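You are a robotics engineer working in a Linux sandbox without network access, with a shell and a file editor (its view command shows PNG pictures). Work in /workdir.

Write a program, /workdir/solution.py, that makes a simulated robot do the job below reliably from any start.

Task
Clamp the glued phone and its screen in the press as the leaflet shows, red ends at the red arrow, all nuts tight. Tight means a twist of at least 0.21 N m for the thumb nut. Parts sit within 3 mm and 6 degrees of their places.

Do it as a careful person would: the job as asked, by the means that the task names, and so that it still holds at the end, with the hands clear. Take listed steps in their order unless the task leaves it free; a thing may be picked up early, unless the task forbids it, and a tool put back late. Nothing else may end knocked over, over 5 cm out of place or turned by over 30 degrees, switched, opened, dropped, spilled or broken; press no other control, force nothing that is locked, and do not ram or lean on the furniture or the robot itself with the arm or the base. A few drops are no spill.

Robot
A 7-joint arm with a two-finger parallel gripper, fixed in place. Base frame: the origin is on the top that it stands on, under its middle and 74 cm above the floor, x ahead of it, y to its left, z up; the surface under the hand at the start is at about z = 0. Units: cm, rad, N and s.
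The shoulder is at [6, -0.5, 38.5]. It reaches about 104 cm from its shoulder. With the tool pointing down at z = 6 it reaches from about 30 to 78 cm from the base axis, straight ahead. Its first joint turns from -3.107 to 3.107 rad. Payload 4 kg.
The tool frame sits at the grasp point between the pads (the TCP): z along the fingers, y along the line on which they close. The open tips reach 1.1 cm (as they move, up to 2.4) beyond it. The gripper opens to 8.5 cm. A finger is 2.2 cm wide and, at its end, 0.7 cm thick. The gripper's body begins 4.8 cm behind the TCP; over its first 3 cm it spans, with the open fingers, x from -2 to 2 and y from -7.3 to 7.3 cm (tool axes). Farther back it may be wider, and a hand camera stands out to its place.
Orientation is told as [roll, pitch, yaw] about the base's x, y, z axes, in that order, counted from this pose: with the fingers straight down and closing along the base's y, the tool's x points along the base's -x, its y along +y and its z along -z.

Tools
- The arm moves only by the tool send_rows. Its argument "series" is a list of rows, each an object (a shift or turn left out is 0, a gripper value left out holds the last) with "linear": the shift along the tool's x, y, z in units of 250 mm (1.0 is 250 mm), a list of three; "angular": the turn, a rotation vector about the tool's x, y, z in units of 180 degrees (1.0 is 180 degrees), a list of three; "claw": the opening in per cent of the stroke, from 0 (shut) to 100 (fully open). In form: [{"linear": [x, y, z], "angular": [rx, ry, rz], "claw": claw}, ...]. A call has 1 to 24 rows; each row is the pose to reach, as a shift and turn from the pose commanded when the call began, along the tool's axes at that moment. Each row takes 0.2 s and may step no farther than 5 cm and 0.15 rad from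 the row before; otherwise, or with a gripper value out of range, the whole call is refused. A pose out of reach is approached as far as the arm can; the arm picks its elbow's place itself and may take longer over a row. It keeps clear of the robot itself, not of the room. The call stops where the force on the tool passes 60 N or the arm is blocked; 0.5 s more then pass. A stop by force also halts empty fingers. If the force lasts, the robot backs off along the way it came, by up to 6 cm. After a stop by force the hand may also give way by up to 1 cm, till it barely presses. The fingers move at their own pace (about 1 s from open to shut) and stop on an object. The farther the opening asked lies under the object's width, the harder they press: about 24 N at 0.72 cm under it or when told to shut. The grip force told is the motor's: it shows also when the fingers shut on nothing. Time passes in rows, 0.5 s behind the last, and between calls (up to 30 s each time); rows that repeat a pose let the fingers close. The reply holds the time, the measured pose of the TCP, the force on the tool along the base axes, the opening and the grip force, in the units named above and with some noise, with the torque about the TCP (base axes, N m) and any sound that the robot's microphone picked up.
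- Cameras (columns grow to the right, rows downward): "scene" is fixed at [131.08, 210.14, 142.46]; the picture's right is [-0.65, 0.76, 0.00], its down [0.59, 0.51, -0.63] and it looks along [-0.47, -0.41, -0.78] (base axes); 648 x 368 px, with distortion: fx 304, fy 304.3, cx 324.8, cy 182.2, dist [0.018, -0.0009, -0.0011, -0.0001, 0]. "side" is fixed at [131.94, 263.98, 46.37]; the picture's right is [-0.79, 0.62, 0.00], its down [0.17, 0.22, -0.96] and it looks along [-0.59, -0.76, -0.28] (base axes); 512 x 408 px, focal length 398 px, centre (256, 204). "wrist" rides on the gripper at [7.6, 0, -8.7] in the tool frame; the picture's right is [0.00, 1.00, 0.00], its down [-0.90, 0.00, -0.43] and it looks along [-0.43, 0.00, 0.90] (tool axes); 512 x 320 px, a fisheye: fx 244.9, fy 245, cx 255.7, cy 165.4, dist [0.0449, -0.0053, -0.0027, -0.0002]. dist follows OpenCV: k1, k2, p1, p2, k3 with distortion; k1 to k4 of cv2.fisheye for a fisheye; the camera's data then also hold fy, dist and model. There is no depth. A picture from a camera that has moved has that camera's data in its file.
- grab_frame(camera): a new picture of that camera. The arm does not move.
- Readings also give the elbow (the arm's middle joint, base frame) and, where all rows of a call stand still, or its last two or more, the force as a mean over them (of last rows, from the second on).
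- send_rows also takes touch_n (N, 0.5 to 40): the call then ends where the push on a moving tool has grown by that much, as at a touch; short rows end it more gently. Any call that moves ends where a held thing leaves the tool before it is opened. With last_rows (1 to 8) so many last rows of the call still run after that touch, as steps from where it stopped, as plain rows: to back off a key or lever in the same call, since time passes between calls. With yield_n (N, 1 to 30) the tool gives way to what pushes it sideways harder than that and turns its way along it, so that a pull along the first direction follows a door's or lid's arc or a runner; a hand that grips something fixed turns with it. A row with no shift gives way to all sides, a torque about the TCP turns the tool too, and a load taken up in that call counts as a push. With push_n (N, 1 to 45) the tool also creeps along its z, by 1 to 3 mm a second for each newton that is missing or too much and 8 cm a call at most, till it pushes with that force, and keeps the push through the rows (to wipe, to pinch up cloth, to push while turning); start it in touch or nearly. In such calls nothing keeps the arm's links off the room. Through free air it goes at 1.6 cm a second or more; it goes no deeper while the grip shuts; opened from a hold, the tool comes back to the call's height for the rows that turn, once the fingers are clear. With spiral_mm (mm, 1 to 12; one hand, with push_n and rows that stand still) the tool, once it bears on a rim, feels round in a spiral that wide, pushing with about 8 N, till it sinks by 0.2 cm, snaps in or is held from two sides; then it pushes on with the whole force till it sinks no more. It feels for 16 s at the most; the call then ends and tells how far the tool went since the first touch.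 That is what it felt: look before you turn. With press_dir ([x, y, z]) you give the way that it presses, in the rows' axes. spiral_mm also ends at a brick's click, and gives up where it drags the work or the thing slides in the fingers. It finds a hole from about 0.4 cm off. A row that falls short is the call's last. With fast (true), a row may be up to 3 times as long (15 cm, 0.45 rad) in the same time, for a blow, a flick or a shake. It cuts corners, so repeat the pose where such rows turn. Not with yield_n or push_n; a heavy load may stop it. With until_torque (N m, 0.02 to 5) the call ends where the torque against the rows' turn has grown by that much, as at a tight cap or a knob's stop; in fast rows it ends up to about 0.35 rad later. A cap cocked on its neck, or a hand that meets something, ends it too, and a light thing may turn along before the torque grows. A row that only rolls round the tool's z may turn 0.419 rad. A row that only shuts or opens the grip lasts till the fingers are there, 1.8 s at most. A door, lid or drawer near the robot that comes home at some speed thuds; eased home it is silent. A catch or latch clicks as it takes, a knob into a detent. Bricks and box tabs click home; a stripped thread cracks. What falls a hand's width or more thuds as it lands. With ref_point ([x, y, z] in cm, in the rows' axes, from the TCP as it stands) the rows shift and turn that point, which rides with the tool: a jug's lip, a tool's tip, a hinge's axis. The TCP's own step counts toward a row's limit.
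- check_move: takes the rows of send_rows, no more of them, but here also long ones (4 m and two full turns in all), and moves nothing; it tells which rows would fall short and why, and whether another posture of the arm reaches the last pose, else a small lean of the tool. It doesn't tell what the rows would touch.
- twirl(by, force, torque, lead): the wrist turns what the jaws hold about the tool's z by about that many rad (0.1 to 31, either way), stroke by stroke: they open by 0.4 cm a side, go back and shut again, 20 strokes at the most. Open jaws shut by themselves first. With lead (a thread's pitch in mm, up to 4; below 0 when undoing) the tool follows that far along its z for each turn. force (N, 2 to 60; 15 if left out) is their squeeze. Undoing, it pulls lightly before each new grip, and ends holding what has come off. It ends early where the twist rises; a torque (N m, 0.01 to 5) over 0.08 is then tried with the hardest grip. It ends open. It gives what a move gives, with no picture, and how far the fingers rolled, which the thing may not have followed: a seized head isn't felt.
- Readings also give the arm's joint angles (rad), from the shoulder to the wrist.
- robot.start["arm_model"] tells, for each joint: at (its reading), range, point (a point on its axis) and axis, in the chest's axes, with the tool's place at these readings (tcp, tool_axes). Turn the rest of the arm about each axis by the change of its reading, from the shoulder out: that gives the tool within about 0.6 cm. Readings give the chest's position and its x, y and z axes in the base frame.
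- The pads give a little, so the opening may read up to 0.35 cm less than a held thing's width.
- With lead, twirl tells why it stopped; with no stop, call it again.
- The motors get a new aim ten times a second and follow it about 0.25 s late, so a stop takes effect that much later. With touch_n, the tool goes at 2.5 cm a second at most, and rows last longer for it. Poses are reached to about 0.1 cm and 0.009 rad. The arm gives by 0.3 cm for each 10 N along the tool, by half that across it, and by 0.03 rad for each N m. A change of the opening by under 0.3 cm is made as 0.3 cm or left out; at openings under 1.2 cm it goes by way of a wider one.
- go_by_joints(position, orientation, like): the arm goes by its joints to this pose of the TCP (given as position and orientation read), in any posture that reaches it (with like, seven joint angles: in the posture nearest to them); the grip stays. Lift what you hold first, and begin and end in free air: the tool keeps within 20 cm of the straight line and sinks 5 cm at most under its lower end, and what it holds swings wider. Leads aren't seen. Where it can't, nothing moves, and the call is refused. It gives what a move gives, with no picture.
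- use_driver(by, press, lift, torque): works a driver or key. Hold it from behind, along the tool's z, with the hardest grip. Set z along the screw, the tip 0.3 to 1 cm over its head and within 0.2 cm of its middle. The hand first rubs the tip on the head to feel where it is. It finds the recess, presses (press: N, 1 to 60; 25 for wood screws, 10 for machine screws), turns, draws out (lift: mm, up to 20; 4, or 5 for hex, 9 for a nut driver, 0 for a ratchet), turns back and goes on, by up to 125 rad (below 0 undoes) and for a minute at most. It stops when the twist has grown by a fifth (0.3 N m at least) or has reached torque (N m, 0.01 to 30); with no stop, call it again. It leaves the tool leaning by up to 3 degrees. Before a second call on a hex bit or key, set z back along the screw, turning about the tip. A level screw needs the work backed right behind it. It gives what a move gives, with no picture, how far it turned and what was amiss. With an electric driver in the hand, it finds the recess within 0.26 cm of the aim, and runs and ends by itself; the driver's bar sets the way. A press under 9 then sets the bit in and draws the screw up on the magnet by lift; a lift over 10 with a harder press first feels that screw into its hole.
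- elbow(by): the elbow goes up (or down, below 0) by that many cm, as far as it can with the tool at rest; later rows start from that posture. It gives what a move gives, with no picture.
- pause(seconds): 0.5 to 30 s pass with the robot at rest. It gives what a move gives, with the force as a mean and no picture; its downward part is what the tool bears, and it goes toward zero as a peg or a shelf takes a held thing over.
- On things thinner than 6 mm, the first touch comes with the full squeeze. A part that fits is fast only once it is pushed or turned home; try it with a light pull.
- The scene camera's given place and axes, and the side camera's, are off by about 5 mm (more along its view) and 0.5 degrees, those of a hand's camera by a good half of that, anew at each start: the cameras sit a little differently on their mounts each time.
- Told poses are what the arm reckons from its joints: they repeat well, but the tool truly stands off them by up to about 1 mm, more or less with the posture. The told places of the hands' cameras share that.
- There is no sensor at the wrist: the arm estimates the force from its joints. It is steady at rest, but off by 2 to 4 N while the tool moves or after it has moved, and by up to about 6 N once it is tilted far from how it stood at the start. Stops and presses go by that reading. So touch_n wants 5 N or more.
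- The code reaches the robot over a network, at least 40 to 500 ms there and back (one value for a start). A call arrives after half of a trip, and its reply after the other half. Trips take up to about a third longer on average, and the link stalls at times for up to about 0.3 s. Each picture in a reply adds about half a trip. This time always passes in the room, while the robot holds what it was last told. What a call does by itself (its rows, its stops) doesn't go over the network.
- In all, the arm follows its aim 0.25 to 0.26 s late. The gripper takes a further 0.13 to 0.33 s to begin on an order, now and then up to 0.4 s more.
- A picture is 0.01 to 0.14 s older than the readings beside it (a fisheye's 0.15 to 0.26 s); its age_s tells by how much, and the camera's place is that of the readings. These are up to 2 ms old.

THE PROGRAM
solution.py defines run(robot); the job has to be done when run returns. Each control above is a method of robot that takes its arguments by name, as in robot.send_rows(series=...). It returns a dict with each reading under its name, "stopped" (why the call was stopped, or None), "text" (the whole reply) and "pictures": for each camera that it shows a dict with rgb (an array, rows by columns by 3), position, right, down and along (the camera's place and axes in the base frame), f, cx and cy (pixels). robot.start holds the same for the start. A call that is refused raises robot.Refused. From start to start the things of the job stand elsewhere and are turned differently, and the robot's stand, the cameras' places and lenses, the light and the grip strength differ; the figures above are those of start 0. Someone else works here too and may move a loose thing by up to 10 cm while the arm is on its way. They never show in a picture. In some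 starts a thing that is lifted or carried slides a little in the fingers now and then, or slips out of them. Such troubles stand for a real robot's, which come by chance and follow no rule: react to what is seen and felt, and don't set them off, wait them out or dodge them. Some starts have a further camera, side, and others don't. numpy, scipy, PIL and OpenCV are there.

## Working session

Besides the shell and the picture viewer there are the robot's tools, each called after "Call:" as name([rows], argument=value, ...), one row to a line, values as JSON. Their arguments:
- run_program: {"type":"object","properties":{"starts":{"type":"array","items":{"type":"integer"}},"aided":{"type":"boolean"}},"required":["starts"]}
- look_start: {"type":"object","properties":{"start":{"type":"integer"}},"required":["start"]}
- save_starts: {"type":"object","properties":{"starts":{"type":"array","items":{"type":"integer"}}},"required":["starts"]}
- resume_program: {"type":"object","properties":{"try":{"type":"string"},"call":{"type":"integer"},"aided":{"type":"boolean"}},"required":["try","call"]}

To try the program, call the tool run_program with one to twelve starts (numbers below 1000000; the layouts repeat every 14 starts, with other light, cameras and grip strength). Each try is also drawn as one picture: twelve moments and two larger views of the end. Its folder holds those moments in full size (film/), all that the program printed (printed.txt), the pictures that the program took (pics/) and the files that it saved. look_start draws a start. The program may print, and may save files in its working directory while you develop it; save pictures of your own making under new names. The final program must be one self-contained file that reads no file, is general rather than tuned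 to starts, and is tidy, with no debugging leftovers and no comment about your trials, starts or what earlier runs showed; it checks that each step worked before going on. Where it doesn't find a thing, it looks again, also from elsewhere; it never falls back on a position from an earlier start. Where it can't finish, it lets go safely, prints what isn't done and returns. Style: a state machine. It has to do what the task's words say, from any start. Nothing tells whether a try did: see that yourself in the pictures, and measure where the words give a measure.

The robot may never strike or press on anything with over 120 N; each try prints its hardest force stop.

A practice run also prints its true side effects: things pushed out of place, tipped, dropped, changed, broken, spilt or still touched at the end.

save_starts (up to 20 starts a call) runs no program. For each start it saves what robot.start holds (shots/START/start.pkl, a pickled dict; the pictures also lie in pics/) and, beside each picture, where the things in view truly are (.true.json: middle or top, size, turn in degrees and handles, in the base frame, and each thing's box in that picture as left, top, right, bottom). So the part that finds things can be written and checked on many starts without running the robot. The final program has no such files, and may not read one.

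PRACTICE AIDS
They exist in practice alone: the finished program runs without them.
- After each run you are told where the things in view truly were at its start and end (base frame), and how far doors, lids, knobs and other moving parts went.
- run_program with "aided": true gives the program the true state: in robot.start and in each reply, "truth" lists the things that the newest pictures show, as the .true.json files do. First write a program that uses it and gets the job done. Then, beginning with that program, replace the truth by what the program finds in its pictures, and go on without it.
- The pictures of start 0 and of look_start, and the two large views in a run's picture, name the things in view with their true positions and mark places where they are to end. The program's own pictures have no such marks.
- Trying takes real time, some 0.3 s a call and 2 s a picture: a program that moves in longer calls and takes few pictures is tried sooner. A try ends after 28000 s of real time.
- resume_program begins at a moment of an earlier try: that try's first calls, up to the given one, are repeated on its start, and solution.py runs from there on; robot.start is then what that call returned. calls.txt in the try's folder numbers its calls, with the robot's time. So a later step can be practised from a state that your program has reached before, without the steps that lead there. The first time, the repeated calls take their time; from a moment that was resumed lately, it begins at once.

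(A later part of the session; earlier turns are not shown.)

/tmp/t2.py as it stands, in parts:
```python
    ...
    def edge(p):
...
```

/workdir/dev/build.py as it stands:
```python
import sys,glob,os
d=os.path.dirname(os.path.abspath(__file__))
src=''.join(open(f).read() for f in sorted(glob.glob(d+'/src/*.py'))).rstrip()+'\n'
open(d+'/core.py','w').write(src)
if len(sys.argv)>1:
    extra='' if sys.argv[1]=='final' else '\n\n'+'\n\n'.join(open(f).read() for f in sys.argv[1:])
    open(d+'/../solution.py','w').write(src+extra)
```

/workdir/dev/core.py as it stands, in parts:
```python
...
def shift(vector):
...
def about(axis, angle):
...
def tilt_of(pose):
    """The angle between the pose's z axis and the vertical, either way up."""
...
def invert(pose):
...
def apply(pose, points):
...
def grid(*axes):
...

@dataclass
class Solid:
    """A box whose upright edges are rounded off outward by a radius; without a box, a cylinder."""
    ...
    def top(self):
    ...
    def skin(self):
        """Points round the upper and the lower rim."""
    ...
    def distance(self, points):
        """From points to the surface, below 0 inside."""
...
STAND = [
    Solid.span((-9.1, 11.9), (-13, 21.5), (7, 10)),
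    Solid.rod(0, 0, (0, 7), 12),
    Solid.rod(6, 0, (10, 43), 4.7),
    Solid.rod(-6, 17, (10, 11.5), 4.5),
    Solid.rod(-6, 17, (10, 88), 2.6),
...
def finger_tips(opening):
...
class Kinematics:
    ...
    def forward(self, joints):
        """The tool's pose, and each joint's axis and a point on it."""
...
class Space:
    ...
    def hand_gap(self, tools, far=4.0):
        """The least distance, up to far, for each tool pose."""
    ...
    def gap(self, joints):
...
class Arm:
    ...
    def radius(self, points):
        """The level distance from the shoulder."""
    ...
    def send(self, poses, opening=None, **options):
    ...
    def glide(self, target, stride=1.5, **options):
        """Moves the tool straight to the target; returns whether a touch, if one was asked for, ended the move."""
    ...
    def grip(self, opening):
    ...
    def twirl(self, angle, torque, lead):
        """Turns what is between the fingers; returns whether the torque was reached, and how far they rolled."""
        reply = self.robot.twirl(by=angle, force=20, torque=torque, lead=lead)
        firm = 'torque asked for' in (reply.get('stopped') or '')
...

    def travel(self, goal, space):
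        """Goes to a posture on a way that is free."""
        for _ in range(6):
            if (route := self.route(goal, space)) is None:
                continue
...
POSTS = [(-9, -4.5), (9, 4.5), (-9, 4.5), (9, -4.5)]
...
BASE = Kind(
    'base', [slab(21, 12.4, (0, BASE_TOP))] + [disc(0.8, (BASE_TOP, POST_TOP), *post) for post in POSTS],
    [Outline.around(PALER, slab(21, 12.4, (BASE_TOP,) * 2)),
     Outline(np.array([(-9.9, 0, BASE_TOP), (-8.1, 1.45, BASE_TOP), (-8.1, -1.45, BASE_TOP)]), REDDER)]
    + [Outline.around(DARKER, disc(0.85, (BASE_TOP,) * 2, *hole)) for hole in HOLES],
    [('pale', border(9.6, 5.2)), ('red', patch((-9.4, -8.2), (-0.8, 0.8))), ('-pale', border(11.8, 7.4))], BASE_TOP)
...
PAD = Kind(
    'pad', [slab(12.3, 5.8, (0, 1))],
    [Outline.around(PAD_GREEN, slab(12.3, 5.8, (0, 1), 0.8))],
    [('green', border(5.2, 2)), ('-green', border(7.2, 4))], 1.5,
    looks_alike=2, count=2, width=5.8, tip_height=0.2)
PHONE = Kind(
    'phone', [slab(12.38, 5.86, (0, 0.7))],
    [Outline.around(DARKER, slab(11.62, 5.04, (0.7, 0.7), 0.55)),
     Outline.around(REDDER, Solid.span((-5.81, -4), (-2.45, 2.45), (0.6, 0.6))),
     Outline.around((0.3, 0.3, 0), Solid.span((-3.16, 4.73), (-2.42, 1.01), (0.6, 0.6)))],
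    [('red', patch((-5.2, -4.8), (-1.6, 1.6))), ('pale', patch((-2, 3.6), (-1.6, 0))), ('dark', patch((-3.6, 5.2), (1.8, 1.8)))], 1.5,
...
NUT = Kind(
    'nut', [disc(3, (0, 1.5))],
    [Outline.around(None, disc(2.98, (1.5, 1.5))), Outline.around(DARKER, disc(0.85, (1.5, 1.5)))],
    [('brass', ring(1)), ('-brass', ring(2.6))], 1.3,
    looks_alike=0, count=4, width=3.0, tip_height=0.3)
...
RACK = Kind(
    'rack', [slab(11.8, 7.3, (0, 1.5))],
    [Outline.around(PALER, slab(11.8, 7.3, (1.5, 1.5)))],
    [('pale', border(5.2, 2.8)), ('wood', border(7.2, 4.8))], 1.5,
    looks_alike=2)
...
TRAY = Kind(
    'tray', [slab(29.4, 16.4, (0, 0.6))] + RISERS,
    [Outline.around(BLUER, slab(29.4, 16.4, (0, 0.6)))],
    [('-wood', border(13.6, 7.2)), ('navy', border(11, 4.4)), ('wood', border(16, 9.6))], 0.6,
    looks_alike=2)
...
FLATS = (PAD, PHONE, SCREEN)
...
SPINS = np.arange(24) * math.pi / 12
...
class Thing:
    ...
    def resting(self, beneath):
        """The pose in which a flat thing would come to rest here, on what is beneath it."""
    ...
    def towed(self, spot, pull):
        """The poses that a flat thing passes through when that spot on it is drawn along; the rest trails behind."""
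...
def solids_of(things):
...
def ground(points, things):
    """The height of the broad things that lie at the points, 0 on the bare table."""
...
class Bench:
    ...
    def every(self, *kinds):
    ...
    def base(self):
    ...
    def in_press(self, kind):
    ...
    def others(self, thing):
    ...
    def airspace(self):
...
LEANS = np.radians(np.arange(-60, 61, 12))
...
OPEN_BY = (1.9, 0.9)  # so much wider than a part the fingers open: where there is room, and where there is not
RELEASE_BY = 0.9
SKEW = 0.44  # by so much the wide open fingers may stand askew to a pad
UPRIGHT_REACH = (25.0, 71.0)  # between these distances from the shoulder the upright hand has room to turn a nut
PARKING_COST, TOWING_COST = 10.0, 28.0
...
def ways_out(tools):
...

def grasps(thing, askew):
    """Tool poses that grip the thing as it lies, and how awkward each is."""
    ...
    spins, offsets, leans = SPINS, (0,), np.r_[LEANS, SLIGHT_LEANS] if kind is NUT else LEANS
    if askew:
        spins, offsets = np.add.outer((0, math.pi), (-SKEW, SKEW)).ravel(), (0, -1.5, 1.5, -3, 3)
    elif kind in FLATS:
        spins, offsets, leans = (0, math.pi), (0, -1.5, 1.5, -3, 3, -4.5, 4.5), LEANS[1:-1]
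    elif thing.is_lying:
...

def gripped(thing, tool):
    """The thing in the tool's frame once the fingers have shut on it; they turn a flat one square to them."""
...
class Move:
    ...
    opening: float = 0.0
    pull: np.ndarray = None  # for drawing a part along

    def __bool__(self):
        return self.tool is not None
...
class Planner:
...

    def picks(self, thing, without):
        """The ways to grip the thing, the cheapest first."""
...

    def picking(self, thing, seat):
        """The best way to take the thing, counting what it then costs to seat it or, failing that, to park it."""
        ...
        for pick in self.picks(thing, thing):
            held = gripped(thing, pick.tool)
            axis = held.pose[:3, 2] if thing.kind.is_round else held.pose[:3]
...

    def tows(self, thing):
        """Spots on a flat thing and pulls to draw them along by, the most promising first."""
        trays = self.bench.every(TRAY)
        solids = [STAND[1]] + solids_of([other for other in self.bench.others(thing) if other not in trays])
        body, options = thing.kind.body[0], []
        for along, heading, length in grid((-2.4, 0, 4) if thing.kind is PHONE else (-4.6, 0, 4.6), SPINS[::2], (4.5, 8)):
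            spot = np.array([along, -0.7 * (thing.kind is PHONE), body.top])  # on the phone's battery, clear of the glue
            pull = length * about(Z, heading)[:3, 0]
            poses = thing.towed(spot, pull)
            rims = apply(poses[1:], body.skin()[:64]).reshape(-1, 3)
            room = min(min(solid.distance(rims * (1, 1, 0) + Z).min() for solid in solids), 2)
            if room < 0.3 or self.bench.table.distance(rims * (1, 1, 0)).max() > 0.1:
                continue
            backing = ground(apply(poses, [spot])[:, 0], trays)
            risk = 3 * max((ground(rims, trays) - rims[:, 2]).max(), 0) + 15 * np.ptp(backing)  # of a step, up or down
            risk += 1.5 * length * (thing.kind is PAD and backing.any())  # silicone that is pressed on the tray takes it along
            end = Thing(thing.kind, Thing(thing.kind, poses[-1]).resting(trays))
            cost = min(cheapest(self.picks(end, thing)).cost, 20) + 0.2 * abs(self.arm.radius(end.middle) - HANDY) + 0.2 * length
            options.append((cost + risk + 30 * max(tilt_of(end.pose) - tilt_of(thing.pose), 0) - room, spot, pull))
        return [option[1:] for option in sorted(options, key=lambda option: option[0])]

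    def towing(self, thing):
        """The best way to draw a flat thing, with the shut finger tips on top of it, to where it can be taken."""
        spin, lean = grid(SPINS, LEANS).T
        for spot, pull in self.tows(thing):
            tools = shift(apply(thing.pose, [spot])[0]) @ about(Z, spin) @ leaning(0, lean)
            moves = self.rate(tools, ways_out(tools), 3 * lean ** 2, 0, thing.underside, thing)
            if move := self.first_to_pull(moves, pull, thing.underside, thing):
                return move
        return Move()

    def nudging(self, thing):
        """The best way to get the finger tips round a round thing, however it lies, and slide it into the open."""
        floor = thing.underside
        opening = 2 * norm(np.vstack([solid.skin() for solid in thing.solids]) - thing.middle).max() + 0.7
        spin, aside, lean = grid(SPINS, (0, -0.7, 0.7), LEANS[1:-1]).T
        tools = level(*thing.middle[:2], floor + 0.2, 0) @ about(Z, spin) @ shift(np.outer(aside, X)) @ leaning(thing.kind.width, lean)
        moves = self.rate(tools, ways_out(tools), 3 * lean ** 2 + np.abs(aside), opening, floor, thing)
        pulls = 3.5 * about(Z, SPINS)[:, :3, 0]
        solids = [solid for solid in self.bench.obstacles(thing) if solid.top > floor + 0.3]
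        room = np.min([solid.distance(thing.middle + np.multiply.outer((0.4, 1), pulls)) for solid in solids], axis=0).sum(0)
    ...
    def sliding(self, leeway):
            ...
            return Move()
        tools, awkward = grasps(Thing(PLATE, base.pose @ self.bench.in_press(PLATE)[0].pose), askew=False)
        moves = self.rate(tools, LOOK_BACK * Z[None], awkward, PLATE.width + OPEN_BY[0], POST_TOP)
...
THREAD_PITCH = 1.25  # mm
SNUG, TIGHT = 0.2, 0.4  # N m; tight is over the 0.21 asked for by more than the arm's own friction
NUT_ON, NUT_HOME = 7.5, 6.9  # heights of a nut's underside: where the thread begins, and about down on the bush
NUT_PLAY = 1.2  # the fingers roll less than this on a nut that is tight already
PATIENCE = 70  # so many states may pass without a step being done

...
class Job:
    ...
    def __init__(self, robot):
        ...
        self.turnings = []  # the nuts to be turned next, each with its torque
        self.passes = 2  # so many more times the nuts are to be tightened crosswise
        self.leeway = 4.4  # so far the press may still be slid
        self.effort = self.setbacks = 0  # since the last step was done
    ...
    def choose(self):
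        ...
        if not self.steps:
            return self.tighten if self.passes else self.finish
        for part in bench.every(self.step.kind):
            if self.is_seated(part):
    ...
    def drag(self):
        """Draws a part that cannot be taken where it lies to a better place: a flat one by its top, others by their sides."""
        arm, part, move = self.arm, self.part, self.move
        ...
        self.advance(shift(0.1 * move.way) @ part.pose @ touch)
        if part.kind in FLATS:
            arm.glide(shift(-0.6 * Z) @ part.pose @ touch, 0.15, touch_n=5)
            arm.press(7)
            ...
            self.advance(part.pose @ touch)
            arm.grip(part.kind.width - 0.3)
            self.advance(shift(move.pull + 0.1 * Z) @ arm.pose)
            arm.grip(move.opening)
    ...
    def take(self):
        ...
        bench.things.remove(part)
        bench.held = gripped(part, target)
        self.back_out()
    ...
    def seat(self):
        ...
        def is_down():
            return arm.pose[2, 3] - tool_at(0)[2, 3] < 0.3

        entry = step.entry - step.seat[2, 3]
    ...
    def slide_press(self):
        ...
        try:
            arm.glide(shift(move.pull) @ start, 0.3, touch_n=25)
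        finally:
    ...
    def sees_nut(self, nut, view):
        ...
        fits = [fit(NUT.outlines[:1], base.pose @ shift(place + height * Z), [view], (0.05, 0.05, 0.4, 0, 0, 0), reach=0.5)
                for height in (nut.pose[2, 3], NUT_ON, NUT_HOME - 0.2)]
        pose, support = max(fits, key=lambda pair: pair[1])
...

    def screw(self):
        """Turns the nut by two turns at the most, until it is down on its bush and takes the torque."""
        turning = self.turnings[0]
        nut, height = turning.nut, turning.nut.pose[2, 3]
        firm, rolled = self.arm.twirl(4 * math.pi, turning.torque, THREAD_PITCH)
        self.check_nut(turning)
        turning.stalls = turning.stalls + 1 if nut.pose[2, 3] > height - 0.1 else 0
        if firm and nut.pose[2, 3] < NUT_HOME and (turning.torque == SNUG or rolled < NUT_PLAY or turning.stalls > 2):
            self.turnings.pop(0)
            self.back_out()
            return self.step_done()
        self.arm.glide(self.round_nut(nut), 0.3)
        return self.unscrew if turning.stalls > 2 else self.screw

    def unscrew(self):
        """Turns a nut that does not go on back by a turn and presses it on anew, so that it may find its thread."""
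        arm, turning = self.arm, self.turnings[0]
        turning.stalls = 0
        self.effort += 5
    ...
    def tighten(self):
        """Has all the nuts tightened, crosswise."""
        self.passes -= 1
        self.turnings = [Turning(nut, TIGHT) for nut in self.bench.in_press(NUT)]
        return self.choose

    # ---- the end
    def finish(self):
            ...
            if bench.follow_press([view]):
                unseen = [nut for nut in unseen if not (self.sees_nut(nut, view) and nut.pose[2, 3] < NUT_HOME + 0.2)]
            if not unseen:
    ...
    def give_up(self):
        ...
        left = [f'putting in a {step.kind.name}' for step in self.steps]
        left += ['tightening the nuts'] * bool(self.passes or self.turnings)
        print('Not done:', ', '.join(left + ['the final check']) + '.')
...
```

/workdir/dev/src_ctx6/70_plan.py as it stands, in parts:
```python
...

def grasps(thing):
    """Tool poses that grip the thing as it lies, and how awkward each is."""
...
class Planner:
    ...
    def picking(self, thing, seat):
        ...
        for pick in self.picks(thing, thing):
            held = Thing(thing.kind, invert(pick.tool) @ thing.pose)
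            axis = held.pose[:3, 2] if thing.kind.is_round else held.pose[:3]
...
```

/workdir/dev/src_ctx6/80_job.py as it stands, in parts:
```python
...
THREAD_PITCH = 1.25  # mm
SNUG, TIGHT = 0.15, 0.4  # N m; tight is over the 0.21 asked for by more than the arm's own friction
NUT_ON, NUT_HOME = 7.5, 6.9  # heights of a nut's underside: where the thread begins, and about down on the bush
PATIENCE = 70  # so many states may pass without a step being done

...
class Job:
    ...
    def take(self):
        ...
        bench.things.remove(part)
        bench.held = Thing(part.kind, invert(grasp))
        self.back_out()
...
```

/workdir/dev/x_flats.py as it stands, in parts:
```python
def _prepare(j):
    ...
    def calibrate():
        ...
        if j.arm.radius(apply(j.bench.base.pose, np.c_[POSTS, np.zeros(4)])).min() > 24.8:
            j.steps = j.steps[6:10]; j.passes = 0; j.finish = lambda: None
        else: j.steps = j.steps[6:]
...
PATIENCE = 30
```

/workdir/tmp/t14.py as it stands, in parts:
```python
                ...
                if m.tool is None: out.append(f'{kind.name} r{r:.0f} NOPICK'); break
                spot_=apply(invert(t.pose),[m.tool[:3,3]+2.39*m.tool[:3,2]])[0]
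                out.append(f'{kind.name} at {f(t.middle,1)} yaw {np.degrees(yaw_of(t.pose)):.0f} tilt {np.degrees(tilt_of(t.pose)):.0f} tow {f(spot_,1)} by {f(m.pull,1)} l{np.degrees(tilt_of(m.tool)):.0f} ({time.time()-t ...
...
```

```bash
cd /workdir; grep -B7 -A1 SETBACK runs/020_start22/log.txt | grep -v -E "KEY|RECOVER" | cut -c1-160; grep -B4 "missed the phone" runs/020_start20/log.txt | cut -c1-160; ./py tmp/h.py 020_start22 020_start23 020_start25 020_start15
```

```text
  fit screen v32x1 s=0.76 d=[-0.01, 0.0, 0.01] r=[1.2, -0.1, -0.1] z=1.16 err [-0.03, -0.04, 0.0] yaw 0.7 tilt 12.1/13
  fit screen v32x1 s=0.76 d=[0.01, 0.01, -0.0] r=[0.0, 0.0, 0.0] z=1.15 err [-0.02, -0.03, -0.0] yaw 0.7 tilt 10.8/13
  fit screen v32x2 s=0.82 d=[0.0, -0.01, -0.02] r=[1.4, -0.1, 0.0] z=1.13 err [-0.02, -0.04, -0.02] yaw 0.7 tilt 12.2/13
  fit screen v32x2 s=0.82 d=[-0.0, 0.0, -0.0] r=[0.0, -0.0, 0.0] z=1.15 err [-0.02, -0.04, -0.0] yaw 0.7 tilt 10.9/13
  #147 send_rows {'touch_n': 10} t 355 [-14.01, 32.82, 4.75] F [0.0, -0.0, 2.0] op 7.75 
  #148 send_rows {'touch_n': 8} t 357 [-13.77, 32.85, 3.34] F [0.0, -1.0, 9.0] op 7.91 
  #149 send_rows {'claw': 57} t 359 [-13.75, 32.86, 3.29] F [1.0, -2.0, 5.0] op 5.24 
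AFTER_SETBACK #149 screen left 2 (396s) the fingers missed the screen
--
  fit screen v37x1 s=0.72 d=[0.0, -0.04, 0.04] r=[1.3, -0.5, -0.0] z=1.07 err [0.08, -0.04, 0.01] yaw 0.7 tilt 10.4/10
  fit screen v37x1 s=0.70 d=[-0.01, 0.01, 0.0] r=[0.0, -0.0, 0.1] z=1.03 err [0.08, -0.03, -0.02] yaw 0.8 tilt 9.0/10
  fit screen v37x2 s=0.73 d=[-0.0, -0.0, 0.01] r=[1.2, -0.5, -0.1] z=1.05 err [0.07, -0.03, -0.01] yaw 0.6 tilt 10.3/10
  fit screen v37x2 s=0.72 d=[0.0, 0.01, -0.01] r=[0.0, -0.0, 0.1] z=1.02 err [0.07, -0.02, -0.03] yaw 0.7 tilt 9.0/10
  #172 send_rows {'touch_n': 10} t 408 [-14.61, 33.21, 4.6] F [1.0, 1.0, 1.0] op 7.8 
  #173 send_rows {'touch_n': 8} t 410 [-14.69, 33.29, 3.38] F [3.0, 1.0, 3.0] op 7.8 stopped in row 6: the force on the tool changed by as much as was asked; th
AFTER_SETBACK #173 screen left 2 (424s) the fingers met something
--
  #256 send_rows  t 568 [69.85, 24.28, 24.26] F [-3.0, -3.0, 2.0] op 5.59 
  #257 send_rows  t 569 [73.58, 21.58, 28.88] F [-2.0, -0.0, -2.0] op 5.59 
  #258 send_rows  t 570 [73.24, 21.03, 28.72] F [-2.0, -4.0, 2.0] op 5.59 
   TEXT time_s: 570.4 | position: [73.24, 21.03, 28.72] | orientation: [0.505, 1.154, -2.965] | contact_force: [-2.1, -3.6, 2.2] | ft_torque: [0.29, 0.16, 0.46]
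  #260 send_rows  t 573 [73.1, 20.88, 28.72] F [0.0, -0.0, 1.0] op 5.59 
   TEXT time_s: 572.9 | position: [73.1, 20.88, 28.72] | orientation: [0.487, 1.147, -2.981] | contact_force: [0.5, -0.4, 0.7] | ft_torque: [0.13, 0.14, 0.03] |
AFTER_SETBACK #261 pad left 1 (541s) the arm fell short
  fit phone v37x2 s=0.88 d=[-0.03, 0.02, -0.0] r=[-0.0, -0.0, -0.0] z=-0.00 err [-0.06, 0.01, -0.05] yaw 0.4 tilt 0.1/0
  #168 send_rows {'touch_n': 10} t 406 [41.99, 21.78, 3.85] F [-0.0, -3.0, 2.0] op 7.71 
  #169 send_rows {'touch_n': 8} t 408 [41.86, 21.96, 2.19] F [-1.0, -2.0, 1.0] op 7.71 
  #170 send_rows {'claw': 57} t 410 [41.82, 21.89, 2.29] F [-2.0, -4.0, 4.0] op 4.86 
AFTER_SETBACK #170 phone left 12 (356s) the fingers missed the phone
020_start22
   3 survey [-1.1, 30.3, 0.6] -7.0
  drag 20 phone [6.1, 24.8, 1.7] -6 tilt 1
   33 examine [-0.8, 30.7, 0.6] -8.0
020_start23
   4 survey [71.5, 44.8, 0.6] -151.0
  drag 11 pad [63.2, -3.1, -0.1] 52 tilt 2
  drag 36 pad [81.9, 40.0, 1.3] 104 tilt 8
  drag 40 pad [78.7, 38.8, 1.3] 122 tilt 9
   41 examine [69.0, 45.3, 0.6] -153.0
   61 examine [68.7, 45.0, 0.6] -153.0
020_start25
   4 survey [81.5, 32.0, 0.6] -146.0
020_start15
   4 survey [63.3, 51.7, 0.6] -149.0
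```

```bash
cd /workdir; grep -B14 "the arm fell short" runs/020_start22/log.txt | head -9 | cut -c1-330; grep -A14 "the arm fell short" runs/020_start22/log.txt | cut -c1-150 | grep -v fit;  grep -A8 "missed the phone" runs/020_start20/log.txt | cut -c1-160; grep -h -c REFUSED runs/020*/log.txt; ./py tmp/f.py 020_start20 "[36,37,38,39]" 400
```

```text
  #249 send_rows  t 559 [62.44, 17.29, 17.86] F [-2.0, -1.0, -1.0] op 5.59 
  #250 send_rows  t 561 [60.63, 13.31, 18.89] F [-0.0, -2.0, -1.0] op 5.59 
  #251 go_by_joints REFUSED it found no way there; nothing moved [1.35, 1.3, 1.41, 1.9, 1.87, -0.58, -2.85] -> [1.22, 0.91, 0.76, 1.88, 0.83, 0.32, -1.78] [59.9, 18.5, 20.2]
  #252 send_rows  t 562 [64.58, 18.37, 19.24] F [-2.0, -3.0, 0.0] op 5.59 
  #253 send_rows  t 564 [64.68, 19.45, 20.81] F [-2.0, -1.0, -1.0] op 5.59 
  #254 send_rows  t 565 [59.89, 18.49, 20.22] F [-1.0, -1.0, -1.0] op 5.59 
  #255 go_by_joints REFUSED it found no way there; nothing moved [1.49, 1.47, 1.58, 1.88, 1.8, -0.7, -3.05] -> [1.16, 1.07, 0.93, 1.54, 0.52, 0.55, -1.47] [69.8, 16.2, 27.2]
  #256 send_rows  t 568 [69.85, 24.28, 24.26] F [-3.0, -3.0, 2.0] op 5.59 
  #257 send_rows  t 569 [73.58, 21.58, 28.88] F [-2.0, -0.0, -2.0] op 5.59 
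AFTER_SETBACK #261 pad left 1 (541s) the arm fell short
RECOVER #261 pad left 1 (541s)
CARRY #261 pad left 1 (541s)
  #264 go_by_joints REFUSED it found no way there; nothing moved [1.34, 1.68, 1.8, 1.66, 1.58, -0.61, -3.04] -> [1.16, 1.14, 1.05, 1.42, 0.43, 0.66, -
  #265 send_rows  t 578 [78.86, 24.09, 33.58] F [-1.0, -3.0, 1.0] op 5.59 
  #266 send_rows  t 581 [78.75, 19.45, 36.6] F [-2.0, 0.0, 1.0] op 5.59 
  #267 send_rows  t 583 [72.0, 14.96, 31.71] F [-1.0, -1.0, 1.0] op 5.59 
  move cost 4.5 at [31.0, 28.5, 5.7] lean 24 q [0.7, 0.8, 0.0, 1.8, -0.3, 0.9, -0.4] 
SEAT #269 pad left 1 (552s)
  #272 send_rows {'touch_n': 10} t 593 [31.03, 28.48, 7.5] F [1.0, 1.0, 1.0] op 5.59 
AFTER_SETBACK #170 phone left 12 (356s) the fingers missed the phone
RECOVER #170 phone left 12 (356s)
  #171 send_rows {'claw': 91} t 411 [41.8, 21.98, 2.2] F [-1.0, -3.0, 1.0] op 7.74 
  #172 send_rows  t 415 [42.79, 20.99, 13.13] F [0.0, -2.0, -0.0] op 7.74 
CHOOSE #172 phone left 12 (358s)
EXAMINE #172 phone left 12 (358s)
  things [('phone', [37.1, 29.5, 0.3], 1, 'err [-0.04, -0.03, -0.07] yaw 0.1 tilt 1.3/0')]
  missing {} walls 2
CHOOSE #184 phone left 12 (371s)
0
1
7
0
0Traceback (most recent call last):
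  File "/workdir/tmp/f.py", line 7, in <module>
    im=draw(v,items if len(sys.argv)<5 else [],z); cv2.putText(im,f'{i} {v.state}',(5,20),0,.6,(255,255,0),2); ims.append(im)
  File "/workdir/dev/data.py", line 35, in draw
    im=cv2.resize(im,None,fx=zoom,fy=zoom,interpolation=cv2.INTER_CUBIC)
cv2.error: OpenCV(4.12.0) /io/opencv/modules/core/src/alloc.cpp:73: error: (-4:Insufficient memory) Failed to allocate 78643200000 bytes in function 'OutOfMemoryError'
```

```bash
cd /workdir; awk '/^TAKE.*pad left 1 /{p=1} p' runs/020_start22/log.txt | grep -v fit | head -24 | cut -c1-230; grep REFUSED -B3 -A4 runs/020_start20/log.txt | cut -c1-230; cat > tmp/q.py <<'E'
from data import *
cam,views=load_run(sys.argv[1])
for i,v in enumerate(views):
    if int(sys.argv[2])<=v.e['call']<=int(sys.argv[3]): print(i,v.e['call'],v.state,f(v.e['joints']),f(v.tool[:3,3],1))
E
./py tmp/q.py 020_start22 225 272
```

```text
TAKE #219 pad left 1 (491s)
  #220 send_rows {'claw': 90} t 507 [27.79, 28.33, 11.71] F [1.0, 1.0, -1.0] op 7.68 
  #226 send_rows {'touch_n': 10} t 524 [23.94, 0.42, 6.77] F [4.0, -2.0, 1.0] op 7.68 
  #229 send_rows {'touch_n': 10} t 528 [23.79, 0.93, 3.96] F [2.0, 1.0, -0.0] op 7.68 
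  #230 send_rows {'touch_n': 8} t 530 [23.63, 1.25, 2.34] F [1.0, 0.0, -0.0] op 7.68 
  #231 send_rows {'claw': 56} t 532 [23.63, 1.24, 2.39] F [2.0, 1.0, 1.0] op 5.59 
  #232 send_rows  t 535 [24.53, -1.0, 13.12] F [2.0, 2.0, -1.0] op 5.59 
CARRY #232 pad left 1 (509s)
  #235 go_by_joints REFUSED it found no way there; nothing moved [-0.21, 0.64, 0.38, 2.46, 2.3, -0.62, -2.93] -> [0.64, 0.5, 0.24, 2.14, 0.62, 0.5, -1.52] [45.4, 6.1, 19.6]
  #236 send_rows  t 540 [41.0, -4.15, 12.57] F [1.0, -0.0, -1.0] op 5.59 
  #237 send_rows  t 542 [49.02, -2.02, 16.9] F [-1.0, -0.0, -0.0] op 5.59 
  #238 send_rows  t 544 [45.37, 6.05, 19.52] F [0.0, 0.0, -1.0] op 5.59 
  #239 go_by_joints REFUSED it found no way there; nothing moved [1.33, 1.02, 1.46, 2.16, 2.1, -0.79, -3.03] -> [0.92, 0.72, 0.48, 2.02, 0.5, 0.41, -1.29] [49.5, 11.1, 15.8]
  #240 send_rows  t 546 [55.99, 11.25, 18.43] F [-4.0, -2.0, 0.0] op 5.59 
  #241 send_rows  t 547 [58.12, 10.92, 18.59] F [-1.0, 1.0, 1.0] op 5.59 
  #242 send_rows  t 549 [49.57, 11.06, 15.86] F [2.0, -0.0, 0.0] op 5.59 
  #243 go_by_joints REFUSED it found no way there; nothing moved [1.37, 1.18, 1.37, 2.03, 2.05, -0.74, -2.97] -> [1.14, 0.78, 0.67, 2.03, 0.29, 0.42, -1.12] [48.2, 12.5, 16.3]
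  #244 send_rows  t 552 [58.49, 17.33, 17.21] F [-2.0, -3.0, 1.0] op 5.59 
  #245 send_rows  t 553 [58.96, 14.65, 19.32] F [-1.0, 0.0, 0.0] op 5.59 
  #246 send_rows  t 555 [48.16, 12.51, 16.15] F [1.0, 0.0, -1.0] op 5.59 
  #247 go_by_joints REFUSED it found no way there; nothing moved [1.48, 1.25, 1.43, 2.04, 2.07, -0.78, -3.0] -> [1.04, 0.86, 0.68, 1.89, 0.83, 0.29, -1.57] [60.6, 13.3, 18.8]
  #248 send_rows  t 558 [57.5, 17.82, 15.38] F [-0.0, -0.0, 1.0] op 5.59 
  #249 send_rows  t 559 [62.44, 17.29, 17.86] F [-2.0, -1.0, -1.0] op 5.59 
  #250 send_rows  t 561 [60.63, 13.31, 18.89] F [-0.0, -2.0, -1.0] op 5.59 
  #92 send_rows  t 239 [22.8, 10.65, 14.07] F [0.0, -3.0, -0.0] op 5.89 
CARRY #92 phone left 12 (241s)
  fit phone v21x1 s=0.98 d=[-0.05, -0.02, 0.14] r=[-0.4, 0.0, 0.3] z=11.83 err [-0.02, -0.02, 0.18] yaw 0.5 tilt 0.2/0
  #95 go_by_joints REFUSED it found no way there; nothing moved [0.94, 0.81, -0.57, 2.49, 1.16, 0.94, 2.75] -> [0.88, 0.88, -0.04, 2.3, 0.63, 1.01, 1.14] [23.4, -1.5, 17.7]
  #96 send_rows  t 244 [24.31, 5.49, 15.19] F [0.0, -2.0, 0.0] op 5.89 
  #97 send_rows  t 247 [24.2, 1.32, 16.63] F [1.0, -2.0, 0.0] op 5.89 
  #98 send_rows  t 250 [23.37, -1.54, 17.67] F [0.0, -3.0, 1.0] op 5.89 
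  move cost 1.6 at [34.0, -4.2, 4.5] lean 36 q [0.7, 1.1, 1.0, 1.9, -0.5, 1.1, -2.1] 
48 225 take [-1.18, 0.94, -1.02, 2.43, 0.87, 0.6, -1.7] [24.6, -1.0, 13.1]
49 228 take [-0.94, 1.03, -0.67, 2.47, 1.2, 0.31, -1.94] [24.0, 0.4, 6.8]
50 234 carry [-0.21, 0.64, 0.38, 2.46, 2.3, -0.62, -2.93] [24.5, -1.0, 13.1]
51 263 carry [1.34, 1.68, 1.8, 1.66, 1.58, -0.61, -3.04] [73.1, 20.9, 28.7]
52 271 seat [0.66, 0.82, 0.01, 1.76, -0.3, 0.93, -0.39] [31.0, 28.5, 12.1]
```

```bash
cd /workdir; python3 - <<'E'
exec(open('tmp/sub.py').read())
# ---- no skewed grips
sub(P,'''SKEW = 0.44  # by so much the wide open fingers may stand askew to a pad
''','')
sub(P,'def grasps(thing, askew):','def grasps(thing):')
sub(P,'''    if askew:
        spins, offsets = np.add.outer((0, math.pi), (-SKEW, SKEW)).ravel(), (0, -1.5, 1.5, -3, 3)
    elif kind in FLATS:
''','''    if kind in FLATS:
''')
s=open(P).read(); a=s.index('def gripped('); b=s.index('@dataclass\nclass Move'); open(P,'w').write(s[:a]+s[b:])
sub(P,'held = gripped(thing, pick.tool)','held = Thing(thing.kind, invert(pick.tool) @ thing.pose)')
sub(P,', askew=False)',')')
sub(J,'bench.held = gripped(part, target)','bench.held = Thing(part.kind, invert(grasp))')
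s=open(P).read(); a=s.index('    def picks('); b=s.index('    def picking(')
s=s[:a]+'''    def sunk(self, points):
        """How far the deepest of the points lies under the table, or under a low thing on it."""
        return (ground(points, self.bench.every(BASE, TRAY, RACK)) - points[..., 2]).max(-1)

    def picks(self, thing, without):
        """The ways to grip the thing, the cheapest first."""
        (tools, awkward), width, moves = grasps(thing), thing.kind.width, []
        allowed = 0.2 + max(self.sunk(thing.solids[0].skin()), 0)  # a rough pose may itself be too low
        for spare, extra in zip(OPEN_BY, (0, 1.5)):
            if cheapest(moves).cost > extra:
                stubbing = np.maximum(self.sunk(apply(tools, np.r_[finger_tips(width + spare), finger_tips(width)])) - allowed, 0)
                moves += self.rate(tools, ways_out(tools), awkward + extra + 100 * stubbing, width + spare, thing.underside, without)
        return sorted(moves, key=lambda move: move.cost)

'''+s[b:]
a=s.index('    def tows('); b=s.index('    def nudging(')
s=s[:a]+'''    def tows(self, thing):
        """Places for the shut finger tips and pulls that draw a flat thing along, the most promising first.

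        The tips press on its top. A pad would then take the tray along, so it is rather hooked behind an edge.
        """
        trays, body, options = self.bench.every(TRAY), thing.kind.body[0], []
        solids = [STAND[1]] + solids_of([other for other in self.bench.others(thing) if other not in trays])
        alongs = (-2.4, 0, 4) if thing.kind is PHONE else (-4.4, 0, 4.4)
        for along, side, heading, length in grid(alongs, (0, -1, 1) if thing.kind is PAD else (0,), SPINS[::2], (4.5, 8)):
            spot = np.array([along, side * body.half[1] - 0.7 * (thing.kind is PHONE), body.top])  # clear of the phone's glue
            pull, outward = length * about(Z, heading)[:3, 0], side * thing.pose[:3, 1]
            if side and outward @ pull > -0.75 * length:
                continue
            poses = thing.towed(spot, pull)
            rims = apply(poses[1:], body.skin()[:64]).reshape(-1, 3)
            room = min(min(solid.distance(rims * (1, 1, 0) + Z).min() for solid in solids), 2)
            if room < 0.3 or self.bench.table.distance(rims * (1, 1, 0)).max() > 0.1:
                continue
            track = apply(poses, [spot])[:, 0]
            if side:
                track, pull = track + HOOK_GAP * outward - 0.75 * Z, pull * (1 + 1.2 / length)
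                risk = 100 * max(self.sunk(np.r_[track, track - HOOK_GAP * outward]) + 0.1, 0)
            else:
                backing = ground(track, trays)
                risk = 15 * np.ptp(backing) + (thing.kind is PAD) * (3 + 1.5 * length * backing.any())
            end = Thing(thing.kind, Thing(thing.kind, poses[-1]).resting(trays))
            risk += 3 * max(self.sunk(rims), 0) + 30 * max(tilt_of(end.pose) - tilt_of(thing.pose), 0)
            cost = min(cheapest(self.picks(end, thing)).cost, 20) + 0.2 * abs(self.arm.radius(end.middle) - HANDY) + 0.2 * length
            options.append((cost + risk - room, track[0], pull, not side))
        return [option[1:] for option in sorted(options, key=lambda option: option[0])]

    def towing(self, thing):
        """The best way to draw a flat thing, with the shut finger tips, to where it can be taken."""
        spin, lean = grid(SPINS, LEANS).T
        for place, pull, presses in self.tows(thing):
            tools, floor = shift(place) @ about(Z, spin) @ leaning(0, lean), min(thing.underside, place[2] - 0.2)
            moves = self.rate(tools, ways_out(tools), 3 * lean ** 2, 0, floor, thing if presses else None)
            if move := self.first_to_pull(moves, pull, floor, thing):
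                move.presses = presses
                return move
        return Move()

'''+s[b:]
open(P,'w').write(s)
sub(P,'''RELEASE_BY = 0.9
''','''RELEASE_BY = 0.9
HOOK_GAP = 2.0  # so far behind a pad's edge the finger tips come down to hook it
''')
sub(P,'''    pull: np.ndarray = None  # for drawing a part along
''','''    pull: np.ndarray = None  # for drawing a part along
    presses: bool = False  # whether the finger tips bear on its top for that
''')
sub(J,'''        """Draws a part that cannot be taken where it lies to a better place: a flat one by its top, others by their sides."""''',
'''        """Draws a part that cannot be taken where it lies to a better place."""''')
sub(J,'''        if part.kind in FLATS:
            arm.glide(shift(-0.6 * Z)''','''        if move.presses:
            arm.glide(shift(-0.6 * Z)''')
sub(J,'''            arm.grip(part.kind.width - 0.3)
''','''            arm.grip(min(move.opening, part.kind.width - 0.3))
''')
# ---- seating
sub(J,'''            return arm.pose[2, 3] - tool_at(0)[2, 3] < 0.3
''','''            return arm.pose[2, 3] - tool_at(0)[2, 3] < (0.5 if step.kind in FLATS else 0.3)
''')
sub(J,'start, 0.3, touch_n=25)','start, 0.3, touch_n=40)')
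# ---- nuts
sub(J,'''SNUG, TIGHT = 0.2, 0.4  # N m; tight is over the 0.21 asked for by more than the arm's own friction
NUT_ON, NUT_HOME = 7.5, 6.9  # heights of a nut's underside: where the thread begins, and about down on the bush
''','''SNUG, TIGHT = 0.15, 0.4  # N m; tight is over the 0.21 asked for by more than the arm's own friction
NUT_ON, NUT_DOWN = 7.5, 6.75  # heights of a nut's underside: where the thread begins, and on the bush
''')
sub(J,'''        self.passes = 2  # so many more times the nuts are to be tightened crosswise
''','''        self.rounds = 0  # of tightening
        self.holding = 0  # so many nuts in a row were found tight
''')
sub(J,'''            return self.tighten if self.passes else self.finish
''','''            return self.finish if self.holding >= len(POSTS) else self.tighten
''')
sub(J,'NUT_ON, NUT_HOME - 0.2)]','NUT_ON, NUT_DOWN)]')
s=open(J).read(); a=s.index('    def screw('); b=s.index('    def unscrew(')
s=s[:a]+'''    def screw(self):
        """Runs the nut down to its bush, or gives it one more turn at the most: the plate would tilt under a single nut."""
        turning = self.turnings[0]
        nut, height = turning.nut, turning.nut.pose[2, 3]
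        turns = np.clip(10 * (height - NUT_DOWN) / THREAD_PITCH, 1, 2)
        firm, rolled = self.arm.twirl(2 * math.pi * turns, turning.torque, THREAD_PITCH)
        self.holding = self.holding + 1 if firm and turning.torque == TIGHT and rolled < NUT_PLAY else 0
        self.check_nut(turning)
        if nut.pose[2, 3] < NUT_DOWN + (0.35 if firm else 0.15):
            self.turnings.pop(0)
            self.back_out()
            return self.step_done()
        self.holding = 0
        turning.stalls = turning.stalls + 1 if nut.pose[2, 3] > height - 0.06 else 0
        self.arm.glide(self.round_nut(nut), 0.3)
        return self.unscrew if turning.stalls > 2 else self.screw

'''+s[b:]
open(J,'w').write(s)
sub(J,'''        """Has all the nuts tightened, crosswise."""
        self.passes -= 1
        self.turnings = [Turning(nut, TIGHT) for nut in self.bench.in_press(NUT)]
        return self.choose
''','''        """Has the nuts tightened crosswise. That goes on, round after round, until none of them gives any more."""
        self.rounds += 1
        if self.rounds > MOST_ROUNDS:
            return self.give_up
        self.turnings = [Turning(nut, TIGHT) for nut in self.bench.in_press(NUT)]
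        return self.choose
''')
sub(J,'''PATIENCE = 70''','''MOST_ROUNDS = 9
PATIENCE = 70''')
sub(J,'nut.pose[2, 3] < NUT_HOME + 0.2)]','nut.pose[2, 3] < NUT_DOWN + 0.4)]')
sub(J,'''['tightening the nuts'] * bool(self.passes or self.turnings)''','''['tightening the nuts'] * (self.holding < len(POSTS))''')
sub(A,'''reply = self.robot.twirl(by=angle,''','''reply = self.robot.twirl(by=float(angle),''')
# ---- flipped wrist
sub(A,'''    def travel(self, goal, space):
        """Goes to a posture on a way that is free."""
        for _ in range(6):
''','''    def unflip(self, space):
        """Bends the wrist, which rows may leave bent the wrong way, back to its usual side; rises first if that needs room."""
        for _ in range(4):
            path = np.linspace(self.joints, np.r_[self.joints[:5], 0.5, self.joints[6]], 25)[1:]
            raised = shift(8 * Z) @ self.pose
            if space.gap(path).min() > 1:
                self.send(self.kinematics.forward(path)[0])
            elif space.hand_gap(raised[None])[0] > 1:
                self.glide(raised)
            if self.joints[5] > 0:
                return

    def travel(self, goal, space):
        """Goes to a posture on a way that is free."""
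        for _ in range(6):
            if self.joints[5] < 0:
                self.unflip(space)
''')
E
sed -i 's/j.passes = 0;/j.holding = 4;/' dev/x_flats.py
sed -i 's/spot_=apply(invert(t.pose),\[m.tool\[:3,3\]+2.39\*m.tool\[:3,2\]\])\[0\]/spot_=apply(invert(t.pose),[m.tool[:3,3]+2.39*m.tool[:3,2]])[0]; spot_[1]=np.clip(spot_[1],-2.9,2.9)/; s/} tow {/} {"tow" if m.presses else "hook"} {/' tmp/t14.py; sed -i 's/{"tow" if m.presses else "hook"}/{["hook","tow"][m.presses]}/' tmp/t14.py
python3 dev/build.py dev/trace.py dev/x_flats.py; (./py tmp/t14.py "[8,1]" f > tmp/o0 2>&1 & ./py tmp/t14.py "[11,9,2]" f > tmp/o1 2>&1; wait; cat tmp/o0 tmp/o1)
```

```text
L 8 phone at [5.9, 24.9, 1.6] yaw -7 tilt 0 tow [-2.4, -1.0, 0.9] by [4.5, 0.0, 0.0] l12 (74s); phone r26 l12 c13 park 83s
L 1 pad at [77.2, 49.1, 1.4] yaw 144 tilt 8 hook [3.9, -2.9, 0.9] by [-0.0, -9.2, 0.0] l36 (23s); pad r84 l24 c2 25s
L 11 screen r89 l36 c3; pad at [95.5, 27.6, 1.2] yaw 143 tilt 6 hook [-0.3, -2.9, 1.2] by [-8.0, -4.6, 0.0] l60 (23s); pad r85 l30 c3 25s
L 9 pad at [81.8, 40.1, 1.4] yaw 102 tilt 8 hook [4.6, -2.9, 0.9] by [-8.0, -4.6, 0.0] l36 (17s); pad r81 l31 c3 21s
L 2 screen at [90.8, 41.8, 0.9] yaw 53 tilt 7 tow [-3.8, -0.2, 1.0] by [-3.9, -2.2, 0.0] l36 (15s); screen r90 l36 c3 17s
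```

```bash
cd /workdir; python3 - <<'E'
exec(open('tmp/sub.py').read())
sub(J,'''        self.holding = self.holding + 1 if firm and turning.torque == TIGHT and rolled < NUT_PLAY else 0
        self.check_nut(turning)
        if nut.pose[2, 3] < NUT_DOWN + (0.35 if firm else 0.15):
            self.turnings.pop(0)
            self.back_out()
            return self.step_done()
        self.holding = 0
''','''        holds = firm and turning.torque == TIGHT and rolled < NUT_PLAY
        self.holding *= holds
        self.check_nut(turning)
        if nut.pose[2, 3] < NUT_DOWN + (0.35 if firm else 0.15):
            self.holding += holds
            self.turnings.pop(0)
            self.back_out()
            return self.step_done()
''')
E
cat > dev/x_flats.py <<'E'
def _prepare(j):
    cal = j.calibrate
    def calibrate():
        r = cal(); a = j.arm
        if j.arm.radius(apply(j.bench.base.pose, np.c_[POSTS, np.zeros(4)])).min() > 24.8:
            j.steps = j.steps[6:10]; j.holding = 4; j.finish = lambda: None
            a.glide(shift(10 * Z) @ a.pose)
            a.send(a.kinematics.forward(np.linspace(a.joints, np.r_[a.joints[:5], -0.6, a.joints[6]], 25)[1:])[0]); _P('FLIPPED', _f(a.joints))
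            a.unflip(j.bench.airspace()); _P('UNFLIPPED', _f(a.joints))
        else: j.steps = j.steps[6:]
        return r
    j.calibrate = calibrate
PATIENCE = 30
E
python3 dev/build.py dev/trace.py dev/x_flats.py
```

```text
(no output)
```

Call:
run_program(starts=[15,23,25,18], aided=true)

```text
start 15: the program ran to its end; ended at 525 s after 229 calls; force stops 0; side effects: none; picture: runs/021_start15/film.png
truly, at the start (base frame, cm): press base middle [47.6, 22.7, 4.1], turned -135.0 degrees; silicone pad middle [77.2, 49.1, 1.4], turned -36.0 degrees; glued phone middle [54.4, 51.7, 1.6], turned -149.0 degrees; new screen middle [67.7, 59.5, 1.3], turned -149.0 degrees; silicone pad middle [64.0, 37.3, 1.1], turned -100.0 degrees; clear press plate middle [35.2, -11.5, 1.9], turned -39.0 degrees; stop peg middle [37.2, 42.0, 1.9], turned 144.0 degrees; stop peg middle [36.0, 28.2, 1.9], turned -3.0 degrees; stop peg middle [58.1, 11.5, 1.9], turned 56.0 degrees; stop peg middle [40.4, 31.3, 1.9], turned 126.0 degrees; stop peg middle [35.9, 2.8, 1.9], turned 49.0 degrees; stop peg middle [15.2, 8.2, 1.9], turned -96.0 degrees; spring bush middle [32.3, 34.5, 0.7], turned -113.0 degrees; spring bush middle [26.4, 19.6, 0.7], turned -129.0 degrees; spring bush middle [56.4, 5.4, 0.7], turned 132.0 degrees; spring bush middle [23.9, 1.3, 0.7], turned 22.0 degrees
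truly, at the end (base frame, cm): press base middle [47.6, 22.7, 4.1], turned -135.0 degrees; silicone pad middle [47.6, 22.8, 3.9], turned -135.0 degrees; glued phone middle [47.7, 22.8, 2.8], turned -135.0 degrees; new screen middle [47.5, 22.7, 3.3], turned -135.0 degrees; silicone pad middle [47.6, 22.8, 1.9], turned -135.0 degrees; clear press plate middle [35.2, -11.5, 1.9], turned -39.0 degrees; stop peg middle [37.2, 42.0, 1.9], turned 144.0 degrees; stop peg middle [36.0, 28.2, 1.9], turned -3.0 degrees; stop peg middle [58.1, 11.5, 1.9], turned 56.0 degrees; stop peg middle [40.4, 31.3, 1.9], turned 126.0 degrees; stop peg middle [35.9, 2.8, 1.9], turned 49.0 degrees; stop peg middle [15.2, 8.2, 1.9], turned -96.0 degrees; spring bush middle [32.3, 34.5, 0.7], turned -113.0 degrees; spring bush middle [26.4, 19.6, 0.7], turned -129.0 degrees; spring bush middle [56.4, 5.4, 0.7], turned 132.0 degrees; spring bush middle [23.9, 1.3, 0.7], turned 22.0 degrees

start 23: the program ran to its end; ended at 480 s after 212 calls; force stops 0; side effects: none; picture: runs/021_start23/film.png
truly, at the start (base frame, cm): press base middle [41.7, 29.1, 4.1], turned -17.0 degrees; silicone pad middle [81.9, 40.0, 1.4], turned 104.0 degrees; glued phone middle [60.5, 34.1, 1.2], turned -60.0 degrees; new screen middle [76.1, 52.4, 1.3], turned -151.0 degrees; silicone pad middle [63.0, -2.9, 0.5], turned -127.0 degrees; clear press plate middle [42.0, -12.6, 1.9], turned -135.0 degrees; stop peg middle [34.4, 14.2, 1.9], turned 49.0 degrees; stop peg middle [51.3, 13.0, 1.9], turned 115.0 degrees; stop peg middle [56.5, -12.5, 1.9], turned 84.0 degrees; stop peg middle [51.8, -15.4, 1.9], turned 1.0 degrees; stop peg middle [19.6, 12.5, 1.9], turned 67.0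 degrees; stop peg middle [24.0, 10.9, 1.9], turned -51.0 degrees; spring bush middle [27.5, -22.2, 0.7], turned 120.0 degrees; spring bush middle [29.4, -6.5, 0.7], turned -172.0 degrees; spring bush middle [54.5, 10.5, 0.7], turned 3.0 degrees; spring bush middle [17.4, -0.5, 0.7], turned 150.0 degrees
truly, at the end (base frame, cm): press base middle [41.7, 29.1, 4.1], turned -17.0 degrees; silicone pad middle [41.7, 29.1, 3.9], turned 163.0 degrees; glued phone middle [41.6, 29.1, 2.8], turned -18.0 degrees; new screen middle [41.7, 29.1, 3.3], turned -17.0 degrees; silicone pad middle [41.7, 29.1, 1.9], turned 163.0 degrees; clear press plate middle [42.0, -12.6, 1.9], turned -135.0 degrees; stop peg middle [34.4, 14.2, 1.9], turned 49.0 degrees; stop peg middle [51.8, -15.4, 1.9], turned 1.0 degrees; stop peg middle [19.6, 12.5, 1.9], turned 67.0 degrees; stop peg middle [24.0, 10.9, 1.9], turned -51.0 degrees; spring bush middle [29.4, -6.5, 0.7], turned -172.0 degrees; thumb nut middle [60.8, 19.3, 0.8], turned -109.0 degrees; thumb nut middle [52.6, 17.6, 0.8], turned 40.0 degrees; stop stand middle [36.1, 2.1, 0.8], turned -135.0 degrees; stacking board middle [67.0, 43.9, 0.6], turned -159.0 degrees

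start 25: the program ran to its end; ended at 418 s after 200 calls; force stops 0; side effects: none; picture: runs/021_start25/film.png
truly, at the start (base frame, cm): press base middle [49.4, 15.6, 4.1], turned -139.0 degrees; silicone pad middle [95.3, 27.7, 1.2], turned 142.0 degrees; glued phone middle [56.0, 38.4, 0.4], turned 23.0 degrees; new screen middle [85.3, 40.1, 1.3], turned -146.0 degrees; silicone pad middle [70.3, 25.2, 1.7], turned 125.0 degrees; clear press plate middle [37.7, -23.6, 1.9], turned 51.0 degrees; stop peg middle [65.2, 4.7, 1.9], turned -15.0 degrees; stop peg middle [27.3, -18.6, 1.9], turned 68.0 degrees; stop peg middle [67.5, 1.9, 1.9], turned 18.0 degrees; stop peg middle [37.9, 18.5, 1.9], turned 98.0 degrees; stop peg middle [43.9, -9.7, 1.9], turned 40.0 degrees; stop peg middle [24.7, -21.2, 1.9], turned -102.0 degrees; spring bush middle [29.2, 18.1, 0.7], turned -43.0 degrees; spring bush middle [55.4, -10.8, 0.7], turned -51.0 degrees; spring bush middle [24.8, -3.4, 0.7], turned 83.0 degrees; spring bush middle [17.5, -4.6, 0.7], turned -179.0 degrees
truly, at the end (base frame, cm): press base middle [49.4, 15.6, 4.1], turned -139.0 degrees; silicone pad middle [49.4, 15.5, 3.9], turned 42.0 degrees; glued phone middle [49.6, 15.8, 2.8], turned -139.0 degrees; new screen middle [49.6, 15.6, 3.3], turned -138.0 degrees; silicone pad middle [49.5, 15.6, 1.9], turned -139.0 degrees; clear press plate middle [37.7, -23.6, 1.9], turned 51.0 degrees; stop peg middle [65.2, 4.7, 1.9], turned -15.0 degrees; stop peg middle [27.3, -18.6, 1.9], turned 68.0 degrees; stop peg middle [67.5, 1.9, 1.9], turned 18.0 degrees; stop peg middle [37.9, 18.5, 1.9], turned 98.0 degrees; stop peg middle [43.9, -9.7, 1.9], turned 40.0 degrees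; stop peg middle [24.7, -21.2, 1.9], turned -102.0 degrees; spring bush middle [29.2, 18.1, 0.7], turned -43.0 degrees; spring bush middle [55.4, -10.8, 0.7], turned -51.0 degrees; spring bush middle [24.8, -3.4, 0.7], turned 83.0 degrees; spring bush middle [17.5, -4.6, 0.7], turned -179.0 degrees

start 18: the program ran to its end; ended at 3511 s after 999 calls; force stops 0; side effects: none; picture: runs/021_start18/film.png
truly, at the start (base frame, cm): press base middle [31.2, 18.4, 4.1], turned -127.0 degrees; silicone pad middle [-3.9, 47.0, 0.5], turned 62.0 degrees; glued phone middle [10.7, 23.5, 1.6], turned 0.0 degrees; new screen middle [-4.7, 23.6, 1.3], turned 0.0 degrees; silicone pad middle [10.8, 39.7, 1.2], turned -54.0 degrees; clear press plate middle [69.6, 43.3, 1.9], turned -28.0 degrees; stop peg middle [77.3, 24.3, 1.9], turned -154.0 degrees; stop peg middle [43.1, 41.3, 1.9], turned -154.0 degrees; stop peg middle [69.6, 8.6, 1.9], turned -42.0 degrees; stop peg middle [36.1, 46.4, 1.9], turned 106.0 degrees; stop peg middle [63.8, 15.1, 1.9], turned 36.0 degrees; stop peg middle [49.7, 16.3, 1.9], turned 23.0 degrees; spring bush middle [54.1, 0.8, 0.7], turned -39.0 degrees; spring bush middle [51.4, 32.0, 0.7], turned 133.0 degrees; spring bush middle [67.5, 24.6, 0.7], turned 36.0 degrees; spring bush middle [62.7, 26.6, 0.7], turned -37.0 degrees
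truly, at the end (base frame, cm): press base middle [33.2, 21.8, 4.1], turned -128.0 degrees; silicone pad middle [33.2, 21.7, 1.9], turned 52.0 degrees; glued phone middle [33.3, 21.8, 2.8], turned -127.0 degrees; new screen middle [33.2, 21.8, 3.2], turned -128.0 degrees; silicone pad middle [33.3, 21.9, 3.9], turned -127.0 degrees; clear press plate middle [33.2, 21.9, 6.3], turned -128.0 degrees; stop peg middle [43.1, 41.3, 1.9], turned -154.0 degrees; stop peg middle [36.1, 46.4, 1.9], turned 106.0 degrees; stop peg middle [49.7, 16.3, 1.9], turned 23.0 degrees; spring bush middle [35.1, 31.7, 6.0], turned -94.0 degrees; spring bush middle [31.2, 12.0, 6.1], turned 19.0 degrees; spring bush middle [24.2, 17.3, 6.0], turned -82.0 degrees; thumb nut middle [35.1, 31.7, 7.5], turned -8.0 degrees; thumb nut middle [24.1, 17.4, 7.5], turned 143.0 degrees; thumb nut middle [31.3, 11.9, 7.5], turned -21.0 degrees; stacking board middle [3.0, 28.0, 0.6], turned 0.0 degrees
Setback: stopped in row 9: the held thing left the tool; the
Not done: tightening the nuts, the final check.
```

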